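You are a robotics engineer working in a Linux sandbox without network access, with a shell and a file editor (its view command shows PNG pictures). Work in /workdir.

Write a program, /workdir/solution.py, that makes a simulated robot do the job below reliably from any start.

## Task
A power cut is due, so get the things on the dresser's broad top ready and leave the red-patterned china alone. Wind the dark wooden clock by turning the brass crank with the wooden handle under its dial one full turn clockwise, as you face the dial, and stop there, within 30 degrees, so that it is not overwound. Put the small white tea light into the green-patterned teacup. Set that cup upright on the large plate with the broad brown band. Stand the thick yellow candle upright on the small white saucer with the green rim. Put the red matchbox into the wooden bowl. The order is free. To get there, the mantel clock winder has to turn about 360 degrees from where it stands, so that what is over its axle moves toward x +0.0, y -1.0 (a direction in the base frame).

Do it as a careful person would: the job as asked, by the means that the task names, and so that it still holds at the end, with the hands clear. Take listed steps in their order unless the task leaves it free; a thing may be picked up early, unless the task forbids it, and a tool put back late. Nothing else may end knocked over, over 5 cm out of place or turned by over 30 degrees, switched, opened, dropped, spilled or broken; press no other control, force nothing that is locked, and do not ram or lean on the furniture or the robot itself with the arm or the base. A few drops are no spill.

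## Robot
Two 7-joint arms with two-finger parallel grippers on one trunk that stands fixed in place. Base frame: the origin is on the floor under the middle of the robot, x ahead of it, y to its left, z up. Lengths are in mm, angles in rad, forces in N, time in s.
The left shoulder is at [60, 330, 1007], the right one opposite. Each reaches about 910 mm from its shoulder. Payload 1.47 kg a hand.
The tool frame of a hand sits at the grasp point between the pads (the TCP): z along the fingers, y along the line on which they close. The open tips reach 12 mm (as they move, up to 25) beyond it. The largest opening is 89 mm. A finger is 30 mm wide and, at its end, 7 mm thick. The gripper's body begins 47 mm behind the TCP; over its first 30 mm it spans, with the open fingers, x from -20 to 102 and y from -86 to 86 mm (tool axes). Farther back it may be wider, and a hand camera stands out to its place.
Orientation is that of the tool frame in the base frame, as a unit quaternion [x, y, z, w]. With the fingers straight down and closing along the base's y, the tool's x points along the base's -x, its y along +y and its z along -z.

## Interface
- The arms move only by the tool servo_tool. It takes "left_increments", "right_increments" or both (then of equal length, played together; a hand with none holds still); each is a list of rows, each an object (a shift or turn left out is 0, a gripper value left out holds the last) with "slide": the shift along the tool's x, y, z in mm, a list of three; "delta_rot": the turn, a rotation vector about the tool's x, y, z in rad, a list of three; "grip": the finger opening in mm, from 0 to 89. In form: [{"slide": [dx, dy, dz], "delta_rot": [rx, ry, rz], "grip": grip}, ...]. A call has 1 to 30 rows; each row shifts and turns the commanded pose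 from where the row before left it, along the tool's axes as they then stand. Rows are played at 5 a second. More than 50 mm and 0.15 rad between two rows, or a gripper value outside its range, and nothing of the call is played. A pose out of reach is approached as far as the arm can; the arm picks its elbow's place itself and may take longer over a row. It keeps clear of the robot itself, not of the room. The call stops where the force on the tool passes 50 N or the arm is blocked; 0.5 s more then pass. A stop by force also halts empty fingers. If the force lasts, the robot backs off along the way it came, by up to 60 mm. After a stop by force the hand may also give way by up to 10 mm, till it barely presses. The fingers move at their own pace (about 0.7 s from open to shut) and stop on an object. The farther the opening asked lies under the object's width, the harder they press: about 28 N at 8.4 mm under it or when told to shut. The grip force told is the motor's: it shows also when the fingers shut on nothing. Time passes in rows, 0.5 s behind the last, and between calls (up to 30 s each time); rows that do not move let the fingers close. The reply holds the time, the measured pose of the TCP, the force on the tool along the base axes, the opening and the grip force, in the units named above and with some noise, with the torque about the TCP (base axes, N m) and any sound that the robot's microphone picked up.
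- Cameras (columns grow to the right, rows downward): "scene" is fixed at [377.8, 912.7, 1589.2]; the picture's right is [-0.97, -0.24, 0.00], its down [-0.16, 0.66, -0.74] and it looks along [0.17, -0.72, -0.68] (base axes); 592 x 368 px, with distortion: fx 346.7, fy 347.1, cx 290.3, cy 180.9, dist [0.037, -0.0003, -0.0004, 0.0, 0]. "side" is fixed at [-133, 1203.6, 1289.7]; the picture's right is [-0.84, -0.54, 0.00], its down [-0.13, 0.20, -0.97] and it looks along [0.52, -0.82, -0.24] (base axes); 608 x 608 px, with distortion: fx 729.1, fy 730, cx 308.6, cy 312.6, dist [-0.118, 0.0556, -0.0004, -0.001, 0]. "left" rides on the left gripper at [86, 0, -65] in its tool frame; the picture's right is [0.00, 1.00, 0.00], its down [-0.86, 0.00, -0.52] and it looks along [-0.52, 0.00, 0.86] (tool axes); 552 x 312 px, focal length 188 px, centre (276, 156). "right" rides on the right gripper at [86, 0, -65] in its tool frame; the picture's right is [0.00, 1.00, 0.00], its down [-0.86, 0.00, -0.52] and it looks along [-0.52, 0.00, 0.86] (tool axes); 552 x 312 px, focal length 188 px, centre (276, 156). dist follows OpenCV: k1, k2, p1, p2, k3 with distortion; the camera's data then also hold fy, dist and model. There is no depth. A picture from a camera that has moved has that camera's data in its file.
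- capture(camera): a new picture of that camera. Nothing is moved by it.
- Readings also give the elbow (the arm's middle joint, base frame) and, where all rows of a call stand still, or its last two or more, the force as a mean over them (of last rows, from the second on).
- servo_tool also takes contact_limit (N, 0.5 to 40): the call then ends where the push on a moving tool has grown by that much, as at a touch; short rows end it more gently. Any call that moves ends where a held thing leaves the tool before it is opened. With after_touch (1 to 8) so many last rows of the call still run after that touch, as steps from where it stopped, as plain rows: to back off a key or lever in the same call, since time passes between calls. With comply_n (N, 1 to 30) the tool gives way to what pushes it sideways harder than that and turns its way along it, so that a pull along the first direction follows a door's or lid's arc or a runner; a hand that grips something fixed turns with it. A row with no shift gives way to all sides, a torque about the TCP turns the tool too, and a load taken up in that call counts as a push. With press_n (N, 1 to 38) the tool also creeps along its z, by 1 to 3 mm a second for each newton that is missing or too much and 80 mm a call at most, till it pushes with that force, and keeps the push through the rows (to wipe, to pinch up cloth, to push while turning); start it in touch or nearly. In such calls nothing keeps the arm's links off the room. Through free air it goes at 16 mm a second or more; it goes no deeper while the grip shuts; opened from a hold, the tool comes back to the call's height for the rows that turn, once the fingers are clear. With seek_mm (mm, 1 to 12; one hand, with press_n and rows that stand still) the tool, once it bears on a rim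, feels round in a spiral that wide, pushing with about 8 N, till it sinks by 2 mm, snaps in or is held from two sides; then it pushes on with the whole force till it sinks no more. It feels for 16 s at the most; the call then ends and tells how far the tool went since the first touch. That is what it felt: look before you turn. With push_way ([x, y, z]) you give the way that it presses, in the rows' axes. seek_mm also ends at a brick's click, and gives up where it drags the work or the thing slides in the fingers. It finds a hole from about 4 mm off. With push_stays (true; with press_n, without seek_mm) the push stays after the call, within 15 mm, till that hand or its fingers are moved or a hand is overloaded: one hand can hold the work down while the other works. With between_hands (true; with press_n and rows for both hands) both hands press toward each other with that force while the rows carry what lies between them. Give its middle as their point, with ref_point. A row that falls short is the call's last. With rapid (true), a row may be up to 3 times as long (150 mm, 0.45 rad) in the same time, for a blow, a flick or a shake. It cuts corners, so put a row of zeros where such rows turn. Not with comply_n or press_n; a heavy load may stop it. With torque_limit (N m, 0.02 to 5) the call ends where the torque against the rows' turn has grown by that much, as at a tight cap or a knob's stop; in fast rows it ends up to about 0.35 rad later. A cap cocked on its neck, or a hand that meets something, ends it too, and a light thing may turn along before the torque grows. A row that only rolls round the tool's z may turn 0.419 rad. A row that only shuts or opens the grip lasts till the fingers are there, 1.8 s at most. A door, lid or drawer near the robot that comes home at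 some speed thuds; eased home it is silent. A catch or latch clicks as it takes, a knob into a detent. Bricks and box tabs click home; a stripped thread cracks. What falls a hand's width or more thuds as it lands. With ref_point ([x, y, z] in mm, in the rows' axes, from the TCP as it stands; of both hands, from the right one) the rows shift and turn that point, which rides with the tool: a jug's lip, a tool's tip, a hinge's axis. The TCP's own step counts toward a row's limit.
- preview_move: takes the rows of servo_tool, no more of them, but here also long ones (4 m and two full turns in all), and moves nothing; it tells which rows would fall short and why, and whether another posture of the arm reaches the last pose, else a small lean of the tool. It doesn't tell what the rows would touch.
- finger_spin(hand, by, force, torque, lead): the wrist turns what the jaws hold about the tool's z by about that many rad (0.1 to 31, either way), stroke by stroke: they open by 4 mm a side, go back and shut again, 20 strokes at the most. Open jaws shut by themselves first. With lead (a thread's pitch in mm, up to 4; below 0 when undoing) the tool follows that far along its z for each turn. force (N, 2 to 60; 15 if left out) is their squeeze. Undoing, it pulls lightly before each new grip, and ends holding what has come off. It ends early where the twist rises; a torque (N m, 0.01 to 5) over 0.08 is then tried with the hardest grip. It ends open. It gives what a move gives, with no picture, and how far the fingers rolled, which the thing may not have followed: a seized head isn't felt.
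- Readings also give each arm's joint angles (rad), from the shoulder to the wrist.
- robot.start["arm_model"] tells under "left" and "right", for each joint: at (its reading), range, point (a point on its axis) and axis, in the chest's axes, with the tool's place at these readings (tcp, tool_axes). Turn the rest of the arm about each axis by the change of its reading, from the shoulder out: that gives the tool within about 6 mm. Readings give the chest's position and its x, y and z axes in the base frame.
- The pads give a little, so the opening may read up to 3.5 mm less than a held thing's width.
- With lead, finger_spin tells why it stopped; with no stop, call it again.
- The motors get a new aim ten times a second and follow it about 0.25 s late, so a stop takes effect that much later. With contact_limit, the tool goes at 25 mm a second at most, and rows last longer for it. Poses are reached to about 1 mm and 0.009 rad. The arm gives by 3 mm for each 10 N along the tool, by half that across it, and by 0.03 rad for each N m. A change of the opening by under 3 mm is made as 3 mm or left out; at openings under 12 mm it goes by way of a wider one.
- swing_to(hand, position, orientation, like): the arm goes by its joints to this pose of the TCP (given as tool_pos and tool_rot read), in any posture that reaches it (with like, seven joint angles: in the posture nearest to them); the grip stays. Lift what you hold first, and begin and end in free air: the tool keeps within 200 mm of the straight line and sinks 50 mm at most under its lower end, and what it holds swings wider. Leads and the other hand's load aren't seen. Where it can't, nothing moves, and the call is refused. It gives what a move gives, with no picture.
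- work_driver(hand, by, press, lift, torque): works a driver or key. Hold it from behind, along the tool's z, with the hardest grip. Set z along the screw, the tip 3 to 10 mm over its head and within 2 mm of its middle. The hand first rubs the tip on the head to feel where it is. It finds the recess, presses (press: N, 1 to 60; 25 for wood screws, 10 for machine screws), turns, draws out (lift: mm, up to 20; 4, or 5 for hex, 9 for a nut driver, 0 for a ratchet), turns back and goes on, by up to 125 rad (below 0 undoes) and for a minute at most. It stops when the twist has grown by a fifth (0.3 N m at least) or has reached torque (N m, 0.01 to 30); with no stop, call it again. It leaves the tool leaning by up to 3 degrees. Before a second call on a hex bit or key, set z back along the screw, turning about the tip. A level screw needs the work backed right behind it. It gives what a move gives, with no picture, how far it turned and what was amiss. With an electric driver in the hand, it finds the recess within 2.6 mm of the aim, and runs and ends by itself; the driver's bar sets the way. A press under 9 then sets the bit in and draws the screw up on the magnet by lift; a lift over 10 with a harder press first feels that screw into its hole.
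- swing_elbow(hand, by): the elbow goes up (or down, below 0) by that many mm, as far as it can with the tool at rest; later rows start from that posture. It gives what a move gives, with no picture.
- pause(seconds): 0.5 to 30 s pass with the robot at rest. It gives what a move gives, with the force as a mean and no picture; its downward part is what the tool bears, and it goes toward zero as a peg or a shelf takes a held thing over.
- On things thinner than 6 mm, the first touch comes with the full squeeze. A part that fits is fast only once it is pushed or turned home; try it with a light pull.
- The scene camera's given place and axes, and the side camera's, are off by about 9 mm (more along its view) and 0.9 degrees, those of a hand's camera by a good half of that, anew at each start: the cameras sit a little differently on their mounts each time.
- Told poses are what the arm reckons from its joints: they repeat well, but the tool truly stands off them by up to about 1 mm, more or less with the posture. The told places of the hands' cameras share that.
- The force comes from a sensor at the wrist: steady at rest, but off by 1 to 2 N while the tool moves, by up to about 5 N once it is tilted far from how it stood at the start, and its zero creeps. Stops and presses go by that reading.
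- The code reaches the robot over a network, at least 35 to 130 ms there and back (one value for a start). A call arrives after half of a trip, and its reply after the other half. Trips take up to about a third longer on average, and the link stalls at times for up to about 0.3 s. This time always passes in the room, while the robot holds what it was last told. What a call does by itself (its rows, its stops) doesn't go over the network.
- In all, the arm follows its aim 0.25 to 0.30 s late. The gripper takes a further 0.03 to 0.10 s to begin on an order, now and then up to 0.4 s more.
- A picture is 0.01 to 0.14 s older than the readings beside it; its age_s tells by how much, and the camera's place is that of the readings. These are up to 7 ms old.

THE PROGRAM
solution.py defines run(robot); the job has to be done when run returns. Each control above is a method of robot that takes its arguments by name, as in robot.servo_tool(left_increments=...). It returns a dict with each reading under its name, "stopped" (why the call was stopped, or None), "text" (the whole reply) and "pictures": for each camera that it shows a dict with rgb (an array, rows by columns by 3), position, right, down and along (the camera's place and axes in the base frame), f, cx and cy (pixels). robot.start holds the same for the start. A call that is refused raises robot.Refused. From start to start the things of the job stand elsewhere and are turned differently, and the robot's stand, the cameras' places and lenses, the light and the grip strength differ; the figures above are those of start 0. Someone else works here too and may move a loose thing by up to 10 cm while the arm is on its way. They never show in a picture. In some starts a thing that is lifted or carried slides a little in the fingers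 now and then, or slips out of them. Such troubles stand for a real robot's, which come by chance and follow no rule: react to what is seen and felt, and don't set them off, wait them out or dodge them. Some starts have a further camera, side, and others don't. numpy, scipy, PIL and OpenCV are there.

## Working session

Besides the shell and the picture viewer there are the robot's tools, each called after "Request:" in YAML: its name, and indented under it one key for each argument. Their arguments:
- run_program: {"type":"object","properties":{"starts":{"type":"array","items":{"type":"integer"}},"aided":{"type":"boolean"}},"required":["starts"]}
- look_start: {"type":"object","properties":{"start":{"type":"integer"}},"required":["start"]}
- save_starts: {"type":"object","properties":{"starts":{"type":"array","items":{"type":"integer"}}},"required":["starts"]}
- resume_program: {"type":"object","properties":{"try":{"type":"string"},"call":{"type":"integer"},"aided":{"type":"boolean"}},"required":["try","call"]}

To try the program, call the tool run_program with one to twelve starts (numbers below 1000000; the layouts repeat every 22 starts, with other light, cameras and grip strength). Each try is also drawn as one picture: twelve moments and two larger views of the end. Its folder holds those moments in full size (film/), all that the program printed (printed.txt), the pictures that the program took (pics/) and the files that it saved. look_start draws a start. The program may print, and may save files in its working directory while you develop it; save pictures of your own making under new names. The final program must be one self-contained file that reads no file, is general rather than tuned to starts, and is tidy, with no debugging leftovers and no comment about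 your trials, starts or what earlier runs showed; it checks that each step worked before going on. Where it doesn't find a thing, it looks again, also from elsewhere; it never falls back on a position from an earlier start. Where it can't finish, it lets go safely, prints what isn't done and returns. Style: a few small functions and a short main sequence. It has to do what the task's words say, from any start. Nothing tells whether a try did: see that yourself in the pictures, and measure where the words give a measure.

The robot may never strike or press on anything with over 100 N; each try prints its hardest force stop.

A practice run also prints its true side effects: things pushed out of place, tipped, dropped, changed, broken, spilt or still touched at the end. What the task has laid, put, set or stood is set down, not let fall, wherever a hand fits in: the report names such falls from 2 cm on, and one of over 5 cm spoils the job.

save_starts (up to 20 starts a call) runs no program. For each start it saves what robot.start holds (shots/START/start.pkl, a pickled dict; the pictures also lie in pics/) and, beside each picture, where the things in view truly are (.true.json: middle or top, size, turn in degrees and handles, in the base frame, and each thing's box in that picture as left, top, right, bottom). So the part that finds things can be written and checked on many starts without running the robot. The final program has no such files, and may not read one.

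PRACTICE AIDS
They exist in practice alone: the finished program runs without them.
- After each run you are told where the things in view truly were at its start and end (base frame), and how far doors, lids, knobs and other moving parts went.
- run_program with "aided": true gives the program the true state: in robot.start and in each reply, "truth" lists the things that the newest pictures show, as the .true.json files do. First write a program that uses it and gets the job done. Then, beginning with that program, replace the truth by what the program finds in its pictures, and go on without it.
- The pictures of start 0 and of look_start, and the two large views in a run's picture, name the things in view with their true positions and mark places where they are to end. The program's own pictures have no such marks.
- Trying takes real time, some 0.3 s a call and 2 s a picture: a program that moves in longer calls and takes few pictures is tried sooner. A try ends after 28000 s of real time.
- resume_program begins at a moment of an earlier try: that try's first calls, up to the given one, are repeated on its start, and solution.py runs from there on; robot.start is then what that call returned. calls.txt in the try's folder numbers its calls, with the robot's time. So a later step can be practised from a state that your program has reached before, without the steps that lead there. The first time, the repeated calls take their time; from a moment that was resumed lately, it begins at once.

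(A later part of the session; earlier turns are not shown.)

```bash
cd /workdir && cat dev/lib.py dev/patch_aided.py dev/mock.py dev/mall.sh dev/common.py
```

```text
import sys,glob,time,pickle,json
_src=''.join(open(f).read() for f in sorted(glob.glob('/workdir/src/[a-e]_*.py')))
exec(compile(_src,'core','exec'))
import common
class Fake:
    class Refused(Exception):pass
    def __init__(s,st): s.start=st
CLOCK_IN_DRESSER={0:(45,330),1:(45,334.5),2:(45,382.5),3:(13,280),4:(132,280),5:(45,396),6:(45,340),7:(45,314.5),8:(102,280),9:(45,340),10:(45,368),11:(45,355),12:(45,247),13:(45,357),14:(81,280),15:(10,280),16:(85,280),17:(91,280),18:(45,342),19:(45,346),20:(45,243),21:(95,280)}
def true_dresser(n,clock):
    u,v=CLOCK_IN_DRESSER[n%22];return np.r_[to_base(clock,[-u,-v,0]),clock[3]]


# ---- dev only
import pickle, time
NAMES={'tea light':'tea light','teacup':'cup','saucer':'saucer','brown-rimmed plate':'plate','candle':'candle','matchbox':'matchbox','wooden dish':'bowl','pencil vase':'vase'}
def truth_poses(things):
    out={}
    for t in things:
        if t['centre'][2]>1100: continue
        if t['name']=='mantel clock winder':
            out['clock']=np.r_[t['pivot'][:2],TOP,np.arctan2(t['axis'][1],t['axis'][0])]; out['crank']=np.radians(t['now'])
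        elif t['name'] in NAMES:
            p=np.r_[t['centre'][:2],t['foot_top_z'][0],np.radians(t['yaw'])]
            if t['name']=='teacup': p[:3]=to_base(p,[-13,0,0])
            out[NAMES[t['name']]]=p
    return out
class Rec:
    def __init__(s,robot):
        s.robot=robot;s.start=robot.start;s.Refused=robot.Refused;s.log=[];s.truth=truth_poses(robot.start.get('truth',[]));s.t0=time.time()
    def __getattr__(s,name):
        def call(**k):
            r=getattr(s.robot,name)(**k);s.log.append((name,k,r));s.truth.update(truth_poses(r.get('truth') or []))
            if name=='swing_to':
                e=np.array(r[k['hand']+'_joint angles'])-k['like']
                if abs(e).max()>.05: print('   swing off',e.round(2))
            if r.get('stopped'): print('   stop',len(s.log),name,r['stopped'])
            return r
        return call
def survey(self):
    d=self.poses['dresser']
    for v in (320,0,-320):
        self.look_at(to_base(d,[220,v,0]),d[3],460)
    del self.poses['clutter']
    self.poses['dresser']=find_dresser(self.views,d)
    print('dresser',d.round(3),self.poses['dresser'].round(3))
    self.poses.update({k:v for k,v in self.robot.truth.items() if k!='crank'})
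def update(self,name,view):
    p=self.robot.truth[name].copy()
    if name not in('cup','matchbox','clock'): p[3]=self.poses[name][3]
    if name=='matchbox': p[3]=self.poses[name][3]+wrap(2*(p[3]-self.poses[name][3]))/2
    self.poses[name]=p
    return p
Cell.survey=survey;Cell.update=update;Cell.crank_angle=lambda self,view:self.robot.truth['crank']
_run=run
def run(robot):
    rec=Rec(robot)
    try:_run(rec)
    finally:
        print('calls',len(rec.log),'real',round(time.time()-rec.t0),'cpu',round(time.process_time()))
        if not hasattr(robot,'mock'): pickle.dump((robot.start,rec.log),open('log.pkl','wb'))
from lib import *
exec(open('/workdir/dev/patch_aided.py').read())
import traceback
class Mock:
    """kinematic stand-in"""
    mock=True
    class Refused(Exception):pass
    def __init__(s,n):
        st,T,A,o,R=common.load(n);s.start=dict(st,truth=list(T.values()));s.T=T
        s.arms={h:Arm(s,h) for h in('left','right')};s.held=None;s.P=truth_poses(T.values());s.n=0
    def reply(s,stopped=None):
        r={'stopped':stopped}
        for h,a in s.arms.items():
            _,_,p,R=a.chain(a.q[None]);a.pos,a.rot=p[0],R[0]
            r.update({h+'_joint angles':a.q,h+'_tool_pos':p[0],h+'_tool_rot':Rotation.from_matrix(R[0]).as_quat(),h+'_grip_width':a.opening})
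        return r
    def swing_to(s,hand,position,orientation,like):
        s.arms[hand].q=np.array(like);s.n+=1;return s.reply()
    def capture(s,camera): return {'pictures':{camera:s.start['pictures'][camera]}}
    def servo_tool(s,**k):
        h='left' if 'left_increments' in k else 'right';a=s.arms[h];rows=k[h+'_increments']
        if 'grip' in rows[0]:
            a.opening=rows[0]['grip']
            if s.want is not None: a.opening+=11
            return s.reply()
        p=a.pos+a.rot@np.sum([r['slide'] for r in rows],0)
        lo=Arm.LOW.copy();Arm.LOW=np.array([-3,-2,-3,.45,-3,-1.6,-3]);q,ok=a.solve(p[None],a.rot[None],a.q[None]);Arm.LOW=lo
        a.q=q[0];return s.reply()
def desc(w): return f"{w.arm.side[0]} h{np.degrees(wrap(np.arctan2(w.rot[0,1],-w.rot[1,1])-YAW)):.0f} t{np.degrees(np.arccos(-w.rot[2,2])):.0f} o{w.opening:.0f} c{w.cost:.1f}"
_route=route
def route(arm,goal,gaps):
    try:return _route(arm,goal,gaps)
    except Setback:
        g=gaps(np.linspace(arm.q,goal,20));np.set_printoptions(linewidth=200,suppress=True)
        print('ROUTE',arm.side,arm.cargo and arm.cargo.name,arm.q.round(2),goal.round(2),'\n',g.min(1).round(),g.argmin(1),g.shape);raise
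import lib;lib.route=route
def trial(n):
    m=Mock(n);rec=Rec(m);t=time.time()
    cell=Cell(rec);d=cell.poses['dresser'];out=[]
    for v in (320,0,-320): out.append(cell.look_at(to_base(d,[220,v,0]),d[3],460).owner.side[0])
    del cell.poses['clutter'];cell.poses.update({k:v for k,v in rec.truth.items() if k!='crank'});cell.poses['dresser']=true_dresser(n,cell.poses['clock']);cell.poses['crank']=cell.poses['clock'];global YAW;YAW=cell.poses['clock'][3]
    for a in cell.arms: cell.rest(a)
    for name in ('tea light','matchbox','cup','candle'):
      job=JOBS[name]
      try:
        for i in range(3):
            g,spot=plan_move(cell,name);arm=g.arm
            cell.travel(arm,g.postures[1]);arm.swing(g.postures[0])
            corners = [to_base(solid[:4], turned([solid[7], 0, 0], angle) + solid[4:7] * np.sign([np.cos(angle), np.sin(angle), level]))
               for solid in placed(SHAPES[name], cell.poses[name]) for angle in np.arange(0.1, 6.3, 0.52) for level in (-1, 1)]
            arm.cargo = Cargo(name, (corners - arm.pos) @ arm.rot, UP @ arm.rot)
            arm.swing(g.postures[2]);arm.opening=m.arms[arm.side].opening=g.option[1]
            l=best(landings(cell,arm,name,spot,[g.option]));n0=m.n;cell.travel(arm,l.postures[2]);n1=m.n-n0
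            arm.cargo=None;arm.swing(l.postures[1]);arm.opening=m.arms[arm.side].opening=89
            hd=np.arctan2(*(l.rot @ g.rot.T)[1::-1, 0])
            cell.poses[name]=np.r_[cell.poses[job.goal][:3]+job.seat*UP if spot is None else spot[:3],cell.poses[name][3]+hd]
            out.append(f"| {name[:3]} {desc(g)} ({n1})"+('' if spot is None else ' RELAY'))
            if spot is None:
                if name=='tea light':del cell.poses[name]
                if name=='matchbox':out.append(f'drop{l.option[2]:.0f}')
                break
      except Setback as e:
        out.append(f'| {name} FAIL {e}')
        for a in cell.arms:a.cargo=None
    try:
        ang=0;out.append('\n      crank')
        while ang<6.1:
            w=plan_stroke(cell,ang,6.2);w.arm.opening=m.arms[w.arm.side].opening=14;cell.travel(w.arm,w.postures[0]);w.arm.swing(w.postures[-1]);ang=w.option;out.append(desc(w)+f' >{np.degrees(ang):.0f};')
        for a in cell.arms: cell.rest(a)
    except Setback as e: out.append(f'| crank FAIL {e}')
    print(n,round(time.time()-t),m.n,*out,flush=True)
if __name__=='__main__':
    for n in map(int,sys.argv[1:]):
        try:trial(n)
        except Exception: print(n);traceback.print_exc()
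export OMP_NUM_THREADS=1 OPENBLAS_NUM_THREADS=1; (python mock.py 0 1 2 3 4 5 6 7 8 9 10 > /tmp/m1.txt 2>&1 & python mock.py 11 12 13 14 15 16 17 18 19 20 21 > /tmp/m2.txt 2>&1; wait); cat /tmp/m1.txt /tmp/m2.txt
import pickle,json,glob,numpy as np,cv2
def load(s):
    st=pickle.load(open(f'/workdir/shots/{s}/start.pkl','rb'))
    T={};A=[]
    for f in glob.glob(f'/workdir/shots/{s}/pics/*.true.json'):
        for t in json.load(open(f))['things']:
            A.append(t)
            if t['centre'][2]<1100: T[t['name']]=t
    w=T['mantel clock winder']
    a=np.array(w['axis'],float);a/=np.linalg.norm(a)
    R=np.array([a,np.cross([0,0,1],a),[0,0,1]]).T
    o=np.array(w['pivot'],float);o[2]=0
    return st,T,A,o,R
def proj(p,P):
    P=np.atleast_2d(P)-p['position']
    z=P@p['along'];x=P@p['right']/z;y=P@p['down']/z
    if 'dist' in p:
        k1,k2,p1,p2,k3=p['dist'];r=x*x+y*y
        g=1+k1*r+k2*r*r+k3*r**3
        x,y=x*g+2*p1*x*y+p2*(r+2*x*x),y*g+p1*(r+2*y*y)+2*p2*x*y
    return np.c_[p['cx']+p['f']*x,p['cy']+p.get('fy',p['f'])*y],z
def ray(p,uv):
    uv=np.atleast_2d(np.array(uv,float))
    K=np.array([[p['f'],0,p['cx']],[0,p.get('fy',p['f']),p['cy']],[0,0,1]])
    xy=cv2.undistortPoints(uv[:,None],K,np.array(p.get('dist',[0]*5),float))[:,0]
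    d=xy[:,:1]*p['right']+xy[:,1:]*p['down']+p['along']
    return d/np.linalg.norm(d,axis=1)[:,None]
```

View /workdir/start0/pics/000_scene.png

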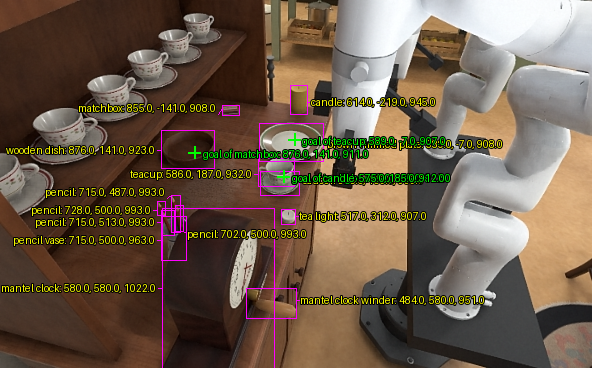

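```bash
cd /workdir && cat solution.py dev/sheet.py dev/ov.py && ls runs/007_start0 runs/007_start0/pics | head -60; cat runs/007_start0/printed.txt | head -60
```

```text
import numpy as np, pickle, time
from scipy.spatial.transform import Rotation as Rot
def pose(r,h): return np.array(r[h+'_tool_pos'],float),Rot.from_quat(r[h+'_tool_rot']).as_matrix()
def facing(az,tilt,roll=0):
    return Rot.from_euler('ZYZ',[az,180-tilt,roll],degrees=True).as_matrix()
class B:
    def __init__(s,robot):
        s.robot=robot; s.r=robot.start; s.log=[]
        s.cmd={h:pose(s.r,h) for h in('left','right')}
    def call(s,name,**k):
        t=time.time()
        r=getattr(s.robot,name)(**k)
        s.log.append((name,k,r))
        if 'left_tool_pos' in r or 'right_tool_pos' in r: s.r={**s.r,**r}
        print('##',name,round(time.time()-t,1),'t',r.get('t'),'stopped',r.get('stopped'),list(r.get('pictures',{})))
        return r
    def rows(s,h,poses,start=None):
        p0,R0=start or pose(s.r,h); out=[]
        for p,R in poses:
            out.append({'slide':(R0.T@(p-p0)).tolist(),'delta_rot':Rot.from_matrix(R0.T@R).as_rotvec().tolist()}); p0,R0=p,R
        return out
    def go(s,h,p,R=None,step=40,grip=None,**k):
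        p0,R0=pose(s.r,h); p=np.array(p,float)
        if R is None:R=R0
        w=Rot.from_matrix(R0.T@R).as_rotvec()
        n=max(1,int(np.ceil(max(np.linalg.norm(p-p0)/step,np.linalg.norm(w)/0.13))))
        rows=s.rows(h,[(p0+(p-p0)*i/n,R0@Rot.from_rotvec(w*i/n).as_matrix()) for i in range(1,n+1)])
        if grip is not None: rows[0]['grip']=grip
        for i in range(0,n,30): r=s.call('servo_tool',**{h+'_increments':rows[i:i+30]},**k)
        q,Q=pose(s.r,h); print('   err',(q-p).round(1),Rot.from_matrix(R.T@Q).as_rotvec().round(3),s.r[h+'_joint angles'],s.r[h+'_ft_force'],s.r[h+'_grip_width'])
        return r
    def grip(s,h,g):
        r=s.call('servo_tool',**{h+'_increments':[{'grip':g}]}); print('   grip',g,r[h+'_grip_width'],r[h+'_finger_force'],r[h+'_ft_force']); return r
    def save(s): pickle.dump((s.robot.start,s.log),open('log.pkl','wb'))
def run(robot):
    b=B(robot)
    def sw(h,p,R,like=None):
        k={'like':like} if like else {}
        r=b.call('swing_to',hand=h,position=list(map(float,p)),orientation=Rot.from_matrix(R).as_quat().tolist(),**k); print(r[h+'_joint angles'])
    def see(*c):
        for x in c:b.call('capture',camera=x)
    try:
        b.go('right',[330,-300,1150],facing(0,0))
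        sw('left',[520,330,1200],facing(0,45,180),[-0.3,0,0.5,2,0,1,0]); see('left')
        for p,R in [([600,250,1200],facing(-20,100,180)),([620,150,1050],facing(-30,100,180)),([640,100,1130],facing(-45,70,180)),([600,100,1330],facing(-40,100,180)),([600,300,1330],facing(20,100,180)),([520,400,1250],facing(50,90,180)),([560,100,1200],facing(-20,45,180)),([730,200,1020],facing(-10,40,180)),([790,150,1000],facing(-10,45,180)),([560,200,1100],facing(-10,40,180))]:
            b.go('left',p,R); see('left')
        b.go('left',[400,120,1130],facing(-90,100,180)); see('left')
        b.go('right',[400,-130,1100],facing(0,0)); see('left')
        b.go('right',[400,-130,1100],facing(60,0)); see('left')
        b.go('right',[400,-150,1100],facing(90,0)); see('left')
        b.grip('right',38); see('left'); b.grip('right',0); see('left')
        b.go('right',[400,-150,1000],facing(90,0)); see('left')
        b.go('right',[400,-150,1000],facing(0,0)); see('left')
        b.go('left',[400,330,1200],facing(0,30,180))
        b.go('right',[330,-330,1200],facing(0,0))
        for q in ([0.3,-0.3,0.2,1.6,0.1,1.2,0.4],):
            pass
    finally: b.save()
import cv2,sys,glob,numpy as np,os
out=sys.argv[1];cols=int(sys.argv[2]);sc=float(sys.argv[3])
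ims=[]
for f in sys.argv[4:]:
    im=cv2.imread(f); im=cv2.resize(im,None,fx=sc,fy=sc,interpolation=cv2.INTER_CUBIC if sc>1 else cv2.INTER_AREA)
    cv2.putText(im,os.path.basename(f)[:-4],(4,14),0,.45,(0,255,255),1); ims.append(im)
h=max(i.shape[0] for i in ims);w=max(i.shape[1] for i in ims)
ims=[cv2.copyMakeBorder(i,0,h-i.shape[0],0,w-i.shape[1],0) for i in ims]
while len(ims)%cols: ims.append(ims[0]*0)
cv2.imwrite(out,np.vstack([np.hstack(ims[i:i+cols]) for i in range(0,len(ims),cols)]))
from common import *
def boxedges(b,o=np.zeros(3),R=np.eye(3)):
    u0,u1,v0,v1,z0,z1=b
    P=np.array([[u,v,z] for u in(u0,u1) for v in (v0,v1) for z in (z0,z1)])@R.T+o
    return [(P[i],P[j]) for i in range(8) for j in range(i) if bin(i^j).count('1')==1]
def drawseg(im,p,segs,col,sc=1):
    for a,b in segs:
        P=np.linspace(a,b,60);uv,z=proj(p,P)
        ok=(z>30)&(np.abs(((P-p['position'])@p['right'])/np.maximum(z,1))<1.7)&(np.abs(((P-p['position'])@p['down'])/np.maximum(z,1))<1.2)
        for i in range(59):
            if ok[i] and ok[i+1]: cv2.line(im,tuple(((uv[i]+.5)*sc*16-8).astype(int)),tuple(((uv[i+1]+.5)*sc*16-8).astype(int)),col,1,cv2.LINE_AA,4)
if __name__=='__main__':
    ims=[]
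    for s in (1,2,10,19):
        st,T,A,o,R=load(s);p=st['pictures']['scene']
        im=cv2.resize(p['rgb'][...,::-1],None,fx=1.6,fy=1.6,interpolation=cv2.INTER_CUBIC)
        drawseg(im,p,boxedges((-110,150,-450,450,720,740))+boxedges((-80,-40,-20,20,740,1500))+boxedges((-110,-10,-80,80,1450,1600)),(0,255,0),1.6)
        ims.append(im)
    cv2.imwrite('/tmp/a.png',np.vstack([np.hstack(ims[:2]),np.hstack(ims[2:])]))
runs/007_start0:
calls.txt
film
film.png
log.pkl
pics
printed.txt
solution.py

runs/007_start0/pics:
000_left.json
000_left.png
000_right.json
000_right.png
000_scene.json
000_scene.png
000_side.json
000_side.png
004_left.json
004_left.png
006_left.json
006_left.png
008_left.json
008_left.png
011_left.json
011_left.png
013_left.json
013_left.png
015_left.json
015_left.png
018_left.json
018_left.png
020_left.json
020_left.png
023_left.json
023_left.png
025_left.json
025_left.png
027_left.json
027_left.png
030_left.json
030_left.png
032_left.json
032_left.png
034_left.json
034_left.png
037_left.json
037_left.png
039_left.json
039_left.png
041_left.json
041_left.png
043_left.json
043_left.png
046_left.json
046_left.png
## servo_tool 1.6 t 3.2 stopped None []
   err [0.4 0.9 0. ] [ 0.002  0.002 -0.   ] [0.658, -0.691, -0.312, 2.066, -0.201, 1.74, -2.761] [0.0, -0.2, -0.2] 88.8
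## swing_to 1.8 t 6.8 stopped None []
[0.003, -0.581, -0.003, 2.26, 0.0, 0.679, 0.0]
## capture 0.6 t None stopped None ['left']
## servo_tool 1.1 t 9.1 stopped None []
   err [-0.4  0.3 -0.5] [-0.002 -0.001  0.004] [1.548, -0.257, -1.485, 2.478, -0.375, -1.019, -0.016] [5.1, 1.2, -0.1] 88.8
## capture 0.4 t None stopped None ['left']
## servo_tool 1.0 t 11.0 stopped None []
   err [ 0.7 -0.6  0.5] [ 0.001  0.006 -0.004] [2.445, -0.826, -2.129, 2.368, -0.443, -1.246, -0.504] [4.7, 1.6, -0.1] 88.8
## capture 0.4 t None stopped None ['left']
## servo_tool 1.0 t 12.8 stopped None []
   err [ 0.3 -0.1 -0.1] [ 0.001 -0.003  0.002] [1.972, -0.677, -1.56, 2.143, -0.663, -0.08, -0.098] [2.4, 1.8, 0.1] 88.8
## capture 0.6 t None stopped None ['left']
## servo_tool 0.9 t 14.7 stopped None []
   err [ 0.2 -0.4  0.4] [ 0.003 -0.004 -0.001] [1.772, -0.454, -1.321, 2.11, -0.534, -0.546, 0.056] [3.9, 1.9, -0.4] 88.8
## capture 0.5 t None stopped None ['left']
## servo_tool 1.2 t 17.3 stopped None []
   err [ 0.1 -0.3 -1. ] [-0.001  0.001  0.001] [0.784, -0.068, -0.312, 2.032, 1.025, -0.993, -0.948] [6.6, -0.7, 0.2] 88.8
## capture 0.4 t None stopped None ['left']
## servo_tool 0.8 t 18.9 stopped None []
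   err [-0.1  0.  -0.2] [-0.004  0.001 -0.002] [0.742, -0.019, -0.307, 2.059, 1.443, -1.337, -1.082] [6.8, -2.0, 0.0] 88.8
## capture 0.6 t None stopped None ['left']
## servo_tool 1.5 t 22.0 stopped None []
   err [1.8 0.5 1.3] [ 0.001  0.    -0.   ] [0.567, 0.215, -0.12, 1.147, 3.077, -1.002, -3.016] [2.6, 0.7, 0.9] 88.8
## capture 0.4 t None stopped None ['left']
## servo_tool 1.3 t 24.3 stopped None []
   err [-0.8  0.6 -1.6] [ 0.004 -0.002 -0.001] [-0.058, 0.798, 0.682, 0.895, 2.44, -0.913, -2.777] [2.6, -0.4, 0.7] 88.8
## capture 0.6 t None stopped None ['left']
## servo_tool 0.9 t 26.1 stopped None []
   err [-27.9  22.6   7.9] [-0.003 -0.035 -0.004] [0.086, 1.058, 0.883, 0.485, 2.166, -1.03, -2.812] [2.5, 0.3, 1.0] 88.8
## capture 0.4 t None stopped None ['left']
## servo_tool 1.1 t 28.9 stopped None []
   err [-0.3  0.5 -0.2] [-0.003  0.005  0.003] [-0.85, 0.133, 1.297, 1.649, 2.761, -0.789, -2.745] [2.5, 0.2, 0.7] 88.8
## capture 0.4 t None stopped None ['left']
## servo_tool 1.8 t 33.5 stopped None []
   err [24.4 10.7 -3.8] [ 0.226 -0.141 -0.084] [-0.922, 2.058, 2.457, 2.346, 1.862, -0.934, -3.056] [1.0, 3.0, -1.3] 88.8
## capture 0.6 t None stopped None ['left']
## servo_tool 1.2 t 36.0 stopped None []
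   err [-0.7 -2.1  0.3] [0. 0. 0.] [0.768, -0.29, -0.199, 1.951, -0.058, 1.477, -2.559] [-0.3, 0.1, 0.1] 88.8
## capture 0.4 t None stopped None ['left']
## servo_tool 1.1 t 38.5 stopped None []
   err [-0.1  0.5  0.5] [-0.002 -0.001 -0.002] [2.049, -0.792, -0.977, 1.897, -0.641, 1.721, -3.06] [0.2, -0.2, 0.2] 88.8
## capture 0.4 t None stopped None ['left']
## servo_tool 0.9 t 40.3 stopped None []
   err [ 0.2 -0.5 -0.2] [ 0.006  0.003 -0.   ] [2.813, -1.588, -0.546, 1.812, -1.237, 2.56, -3.061] [-0.1, -0.1, -0.2] 88.8
## capture 0.5 t None stopped None ['left']
## servo_tool 0.8 t 42.4 stopped None []
   grip 38 38.0 0.0 [-0.2, -0.2, 0.2]
## capture 0.4 t None stopped None ['left']
## servo_tool 0.6 t 43.6 stopped None []
   grip 0 0.0 21.3 [-0.2, 0.1, 0.2]
## capture 0.4 t None stopped None ['left']
## servo_tool 0.7 t 44.9 stopped None []
   err [-1.3  0.3  0.7] [-0.001  0.001  0.003] [2.784, -1.904, -0.599, 2.084, -1.384, 2.571, -3.058] [0.3, 0.1, 0.2] 0.0
## capture 0.4 t None stopped None ['left']
## servo_tool 1.8 t 48.1 stopped None []
   err [ 0.9  0.3 -0.8] [-0.    -0.002 -0.002] [2.442, -1.607, -0.88, 2.117, -1.201, 2.169, -1.625] [0.1, -0.1, 0.2] 0.0
## capture 0.6 t None stopped None ['left']
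## servo_tool 1.9 t 51.4 stopped None []
```

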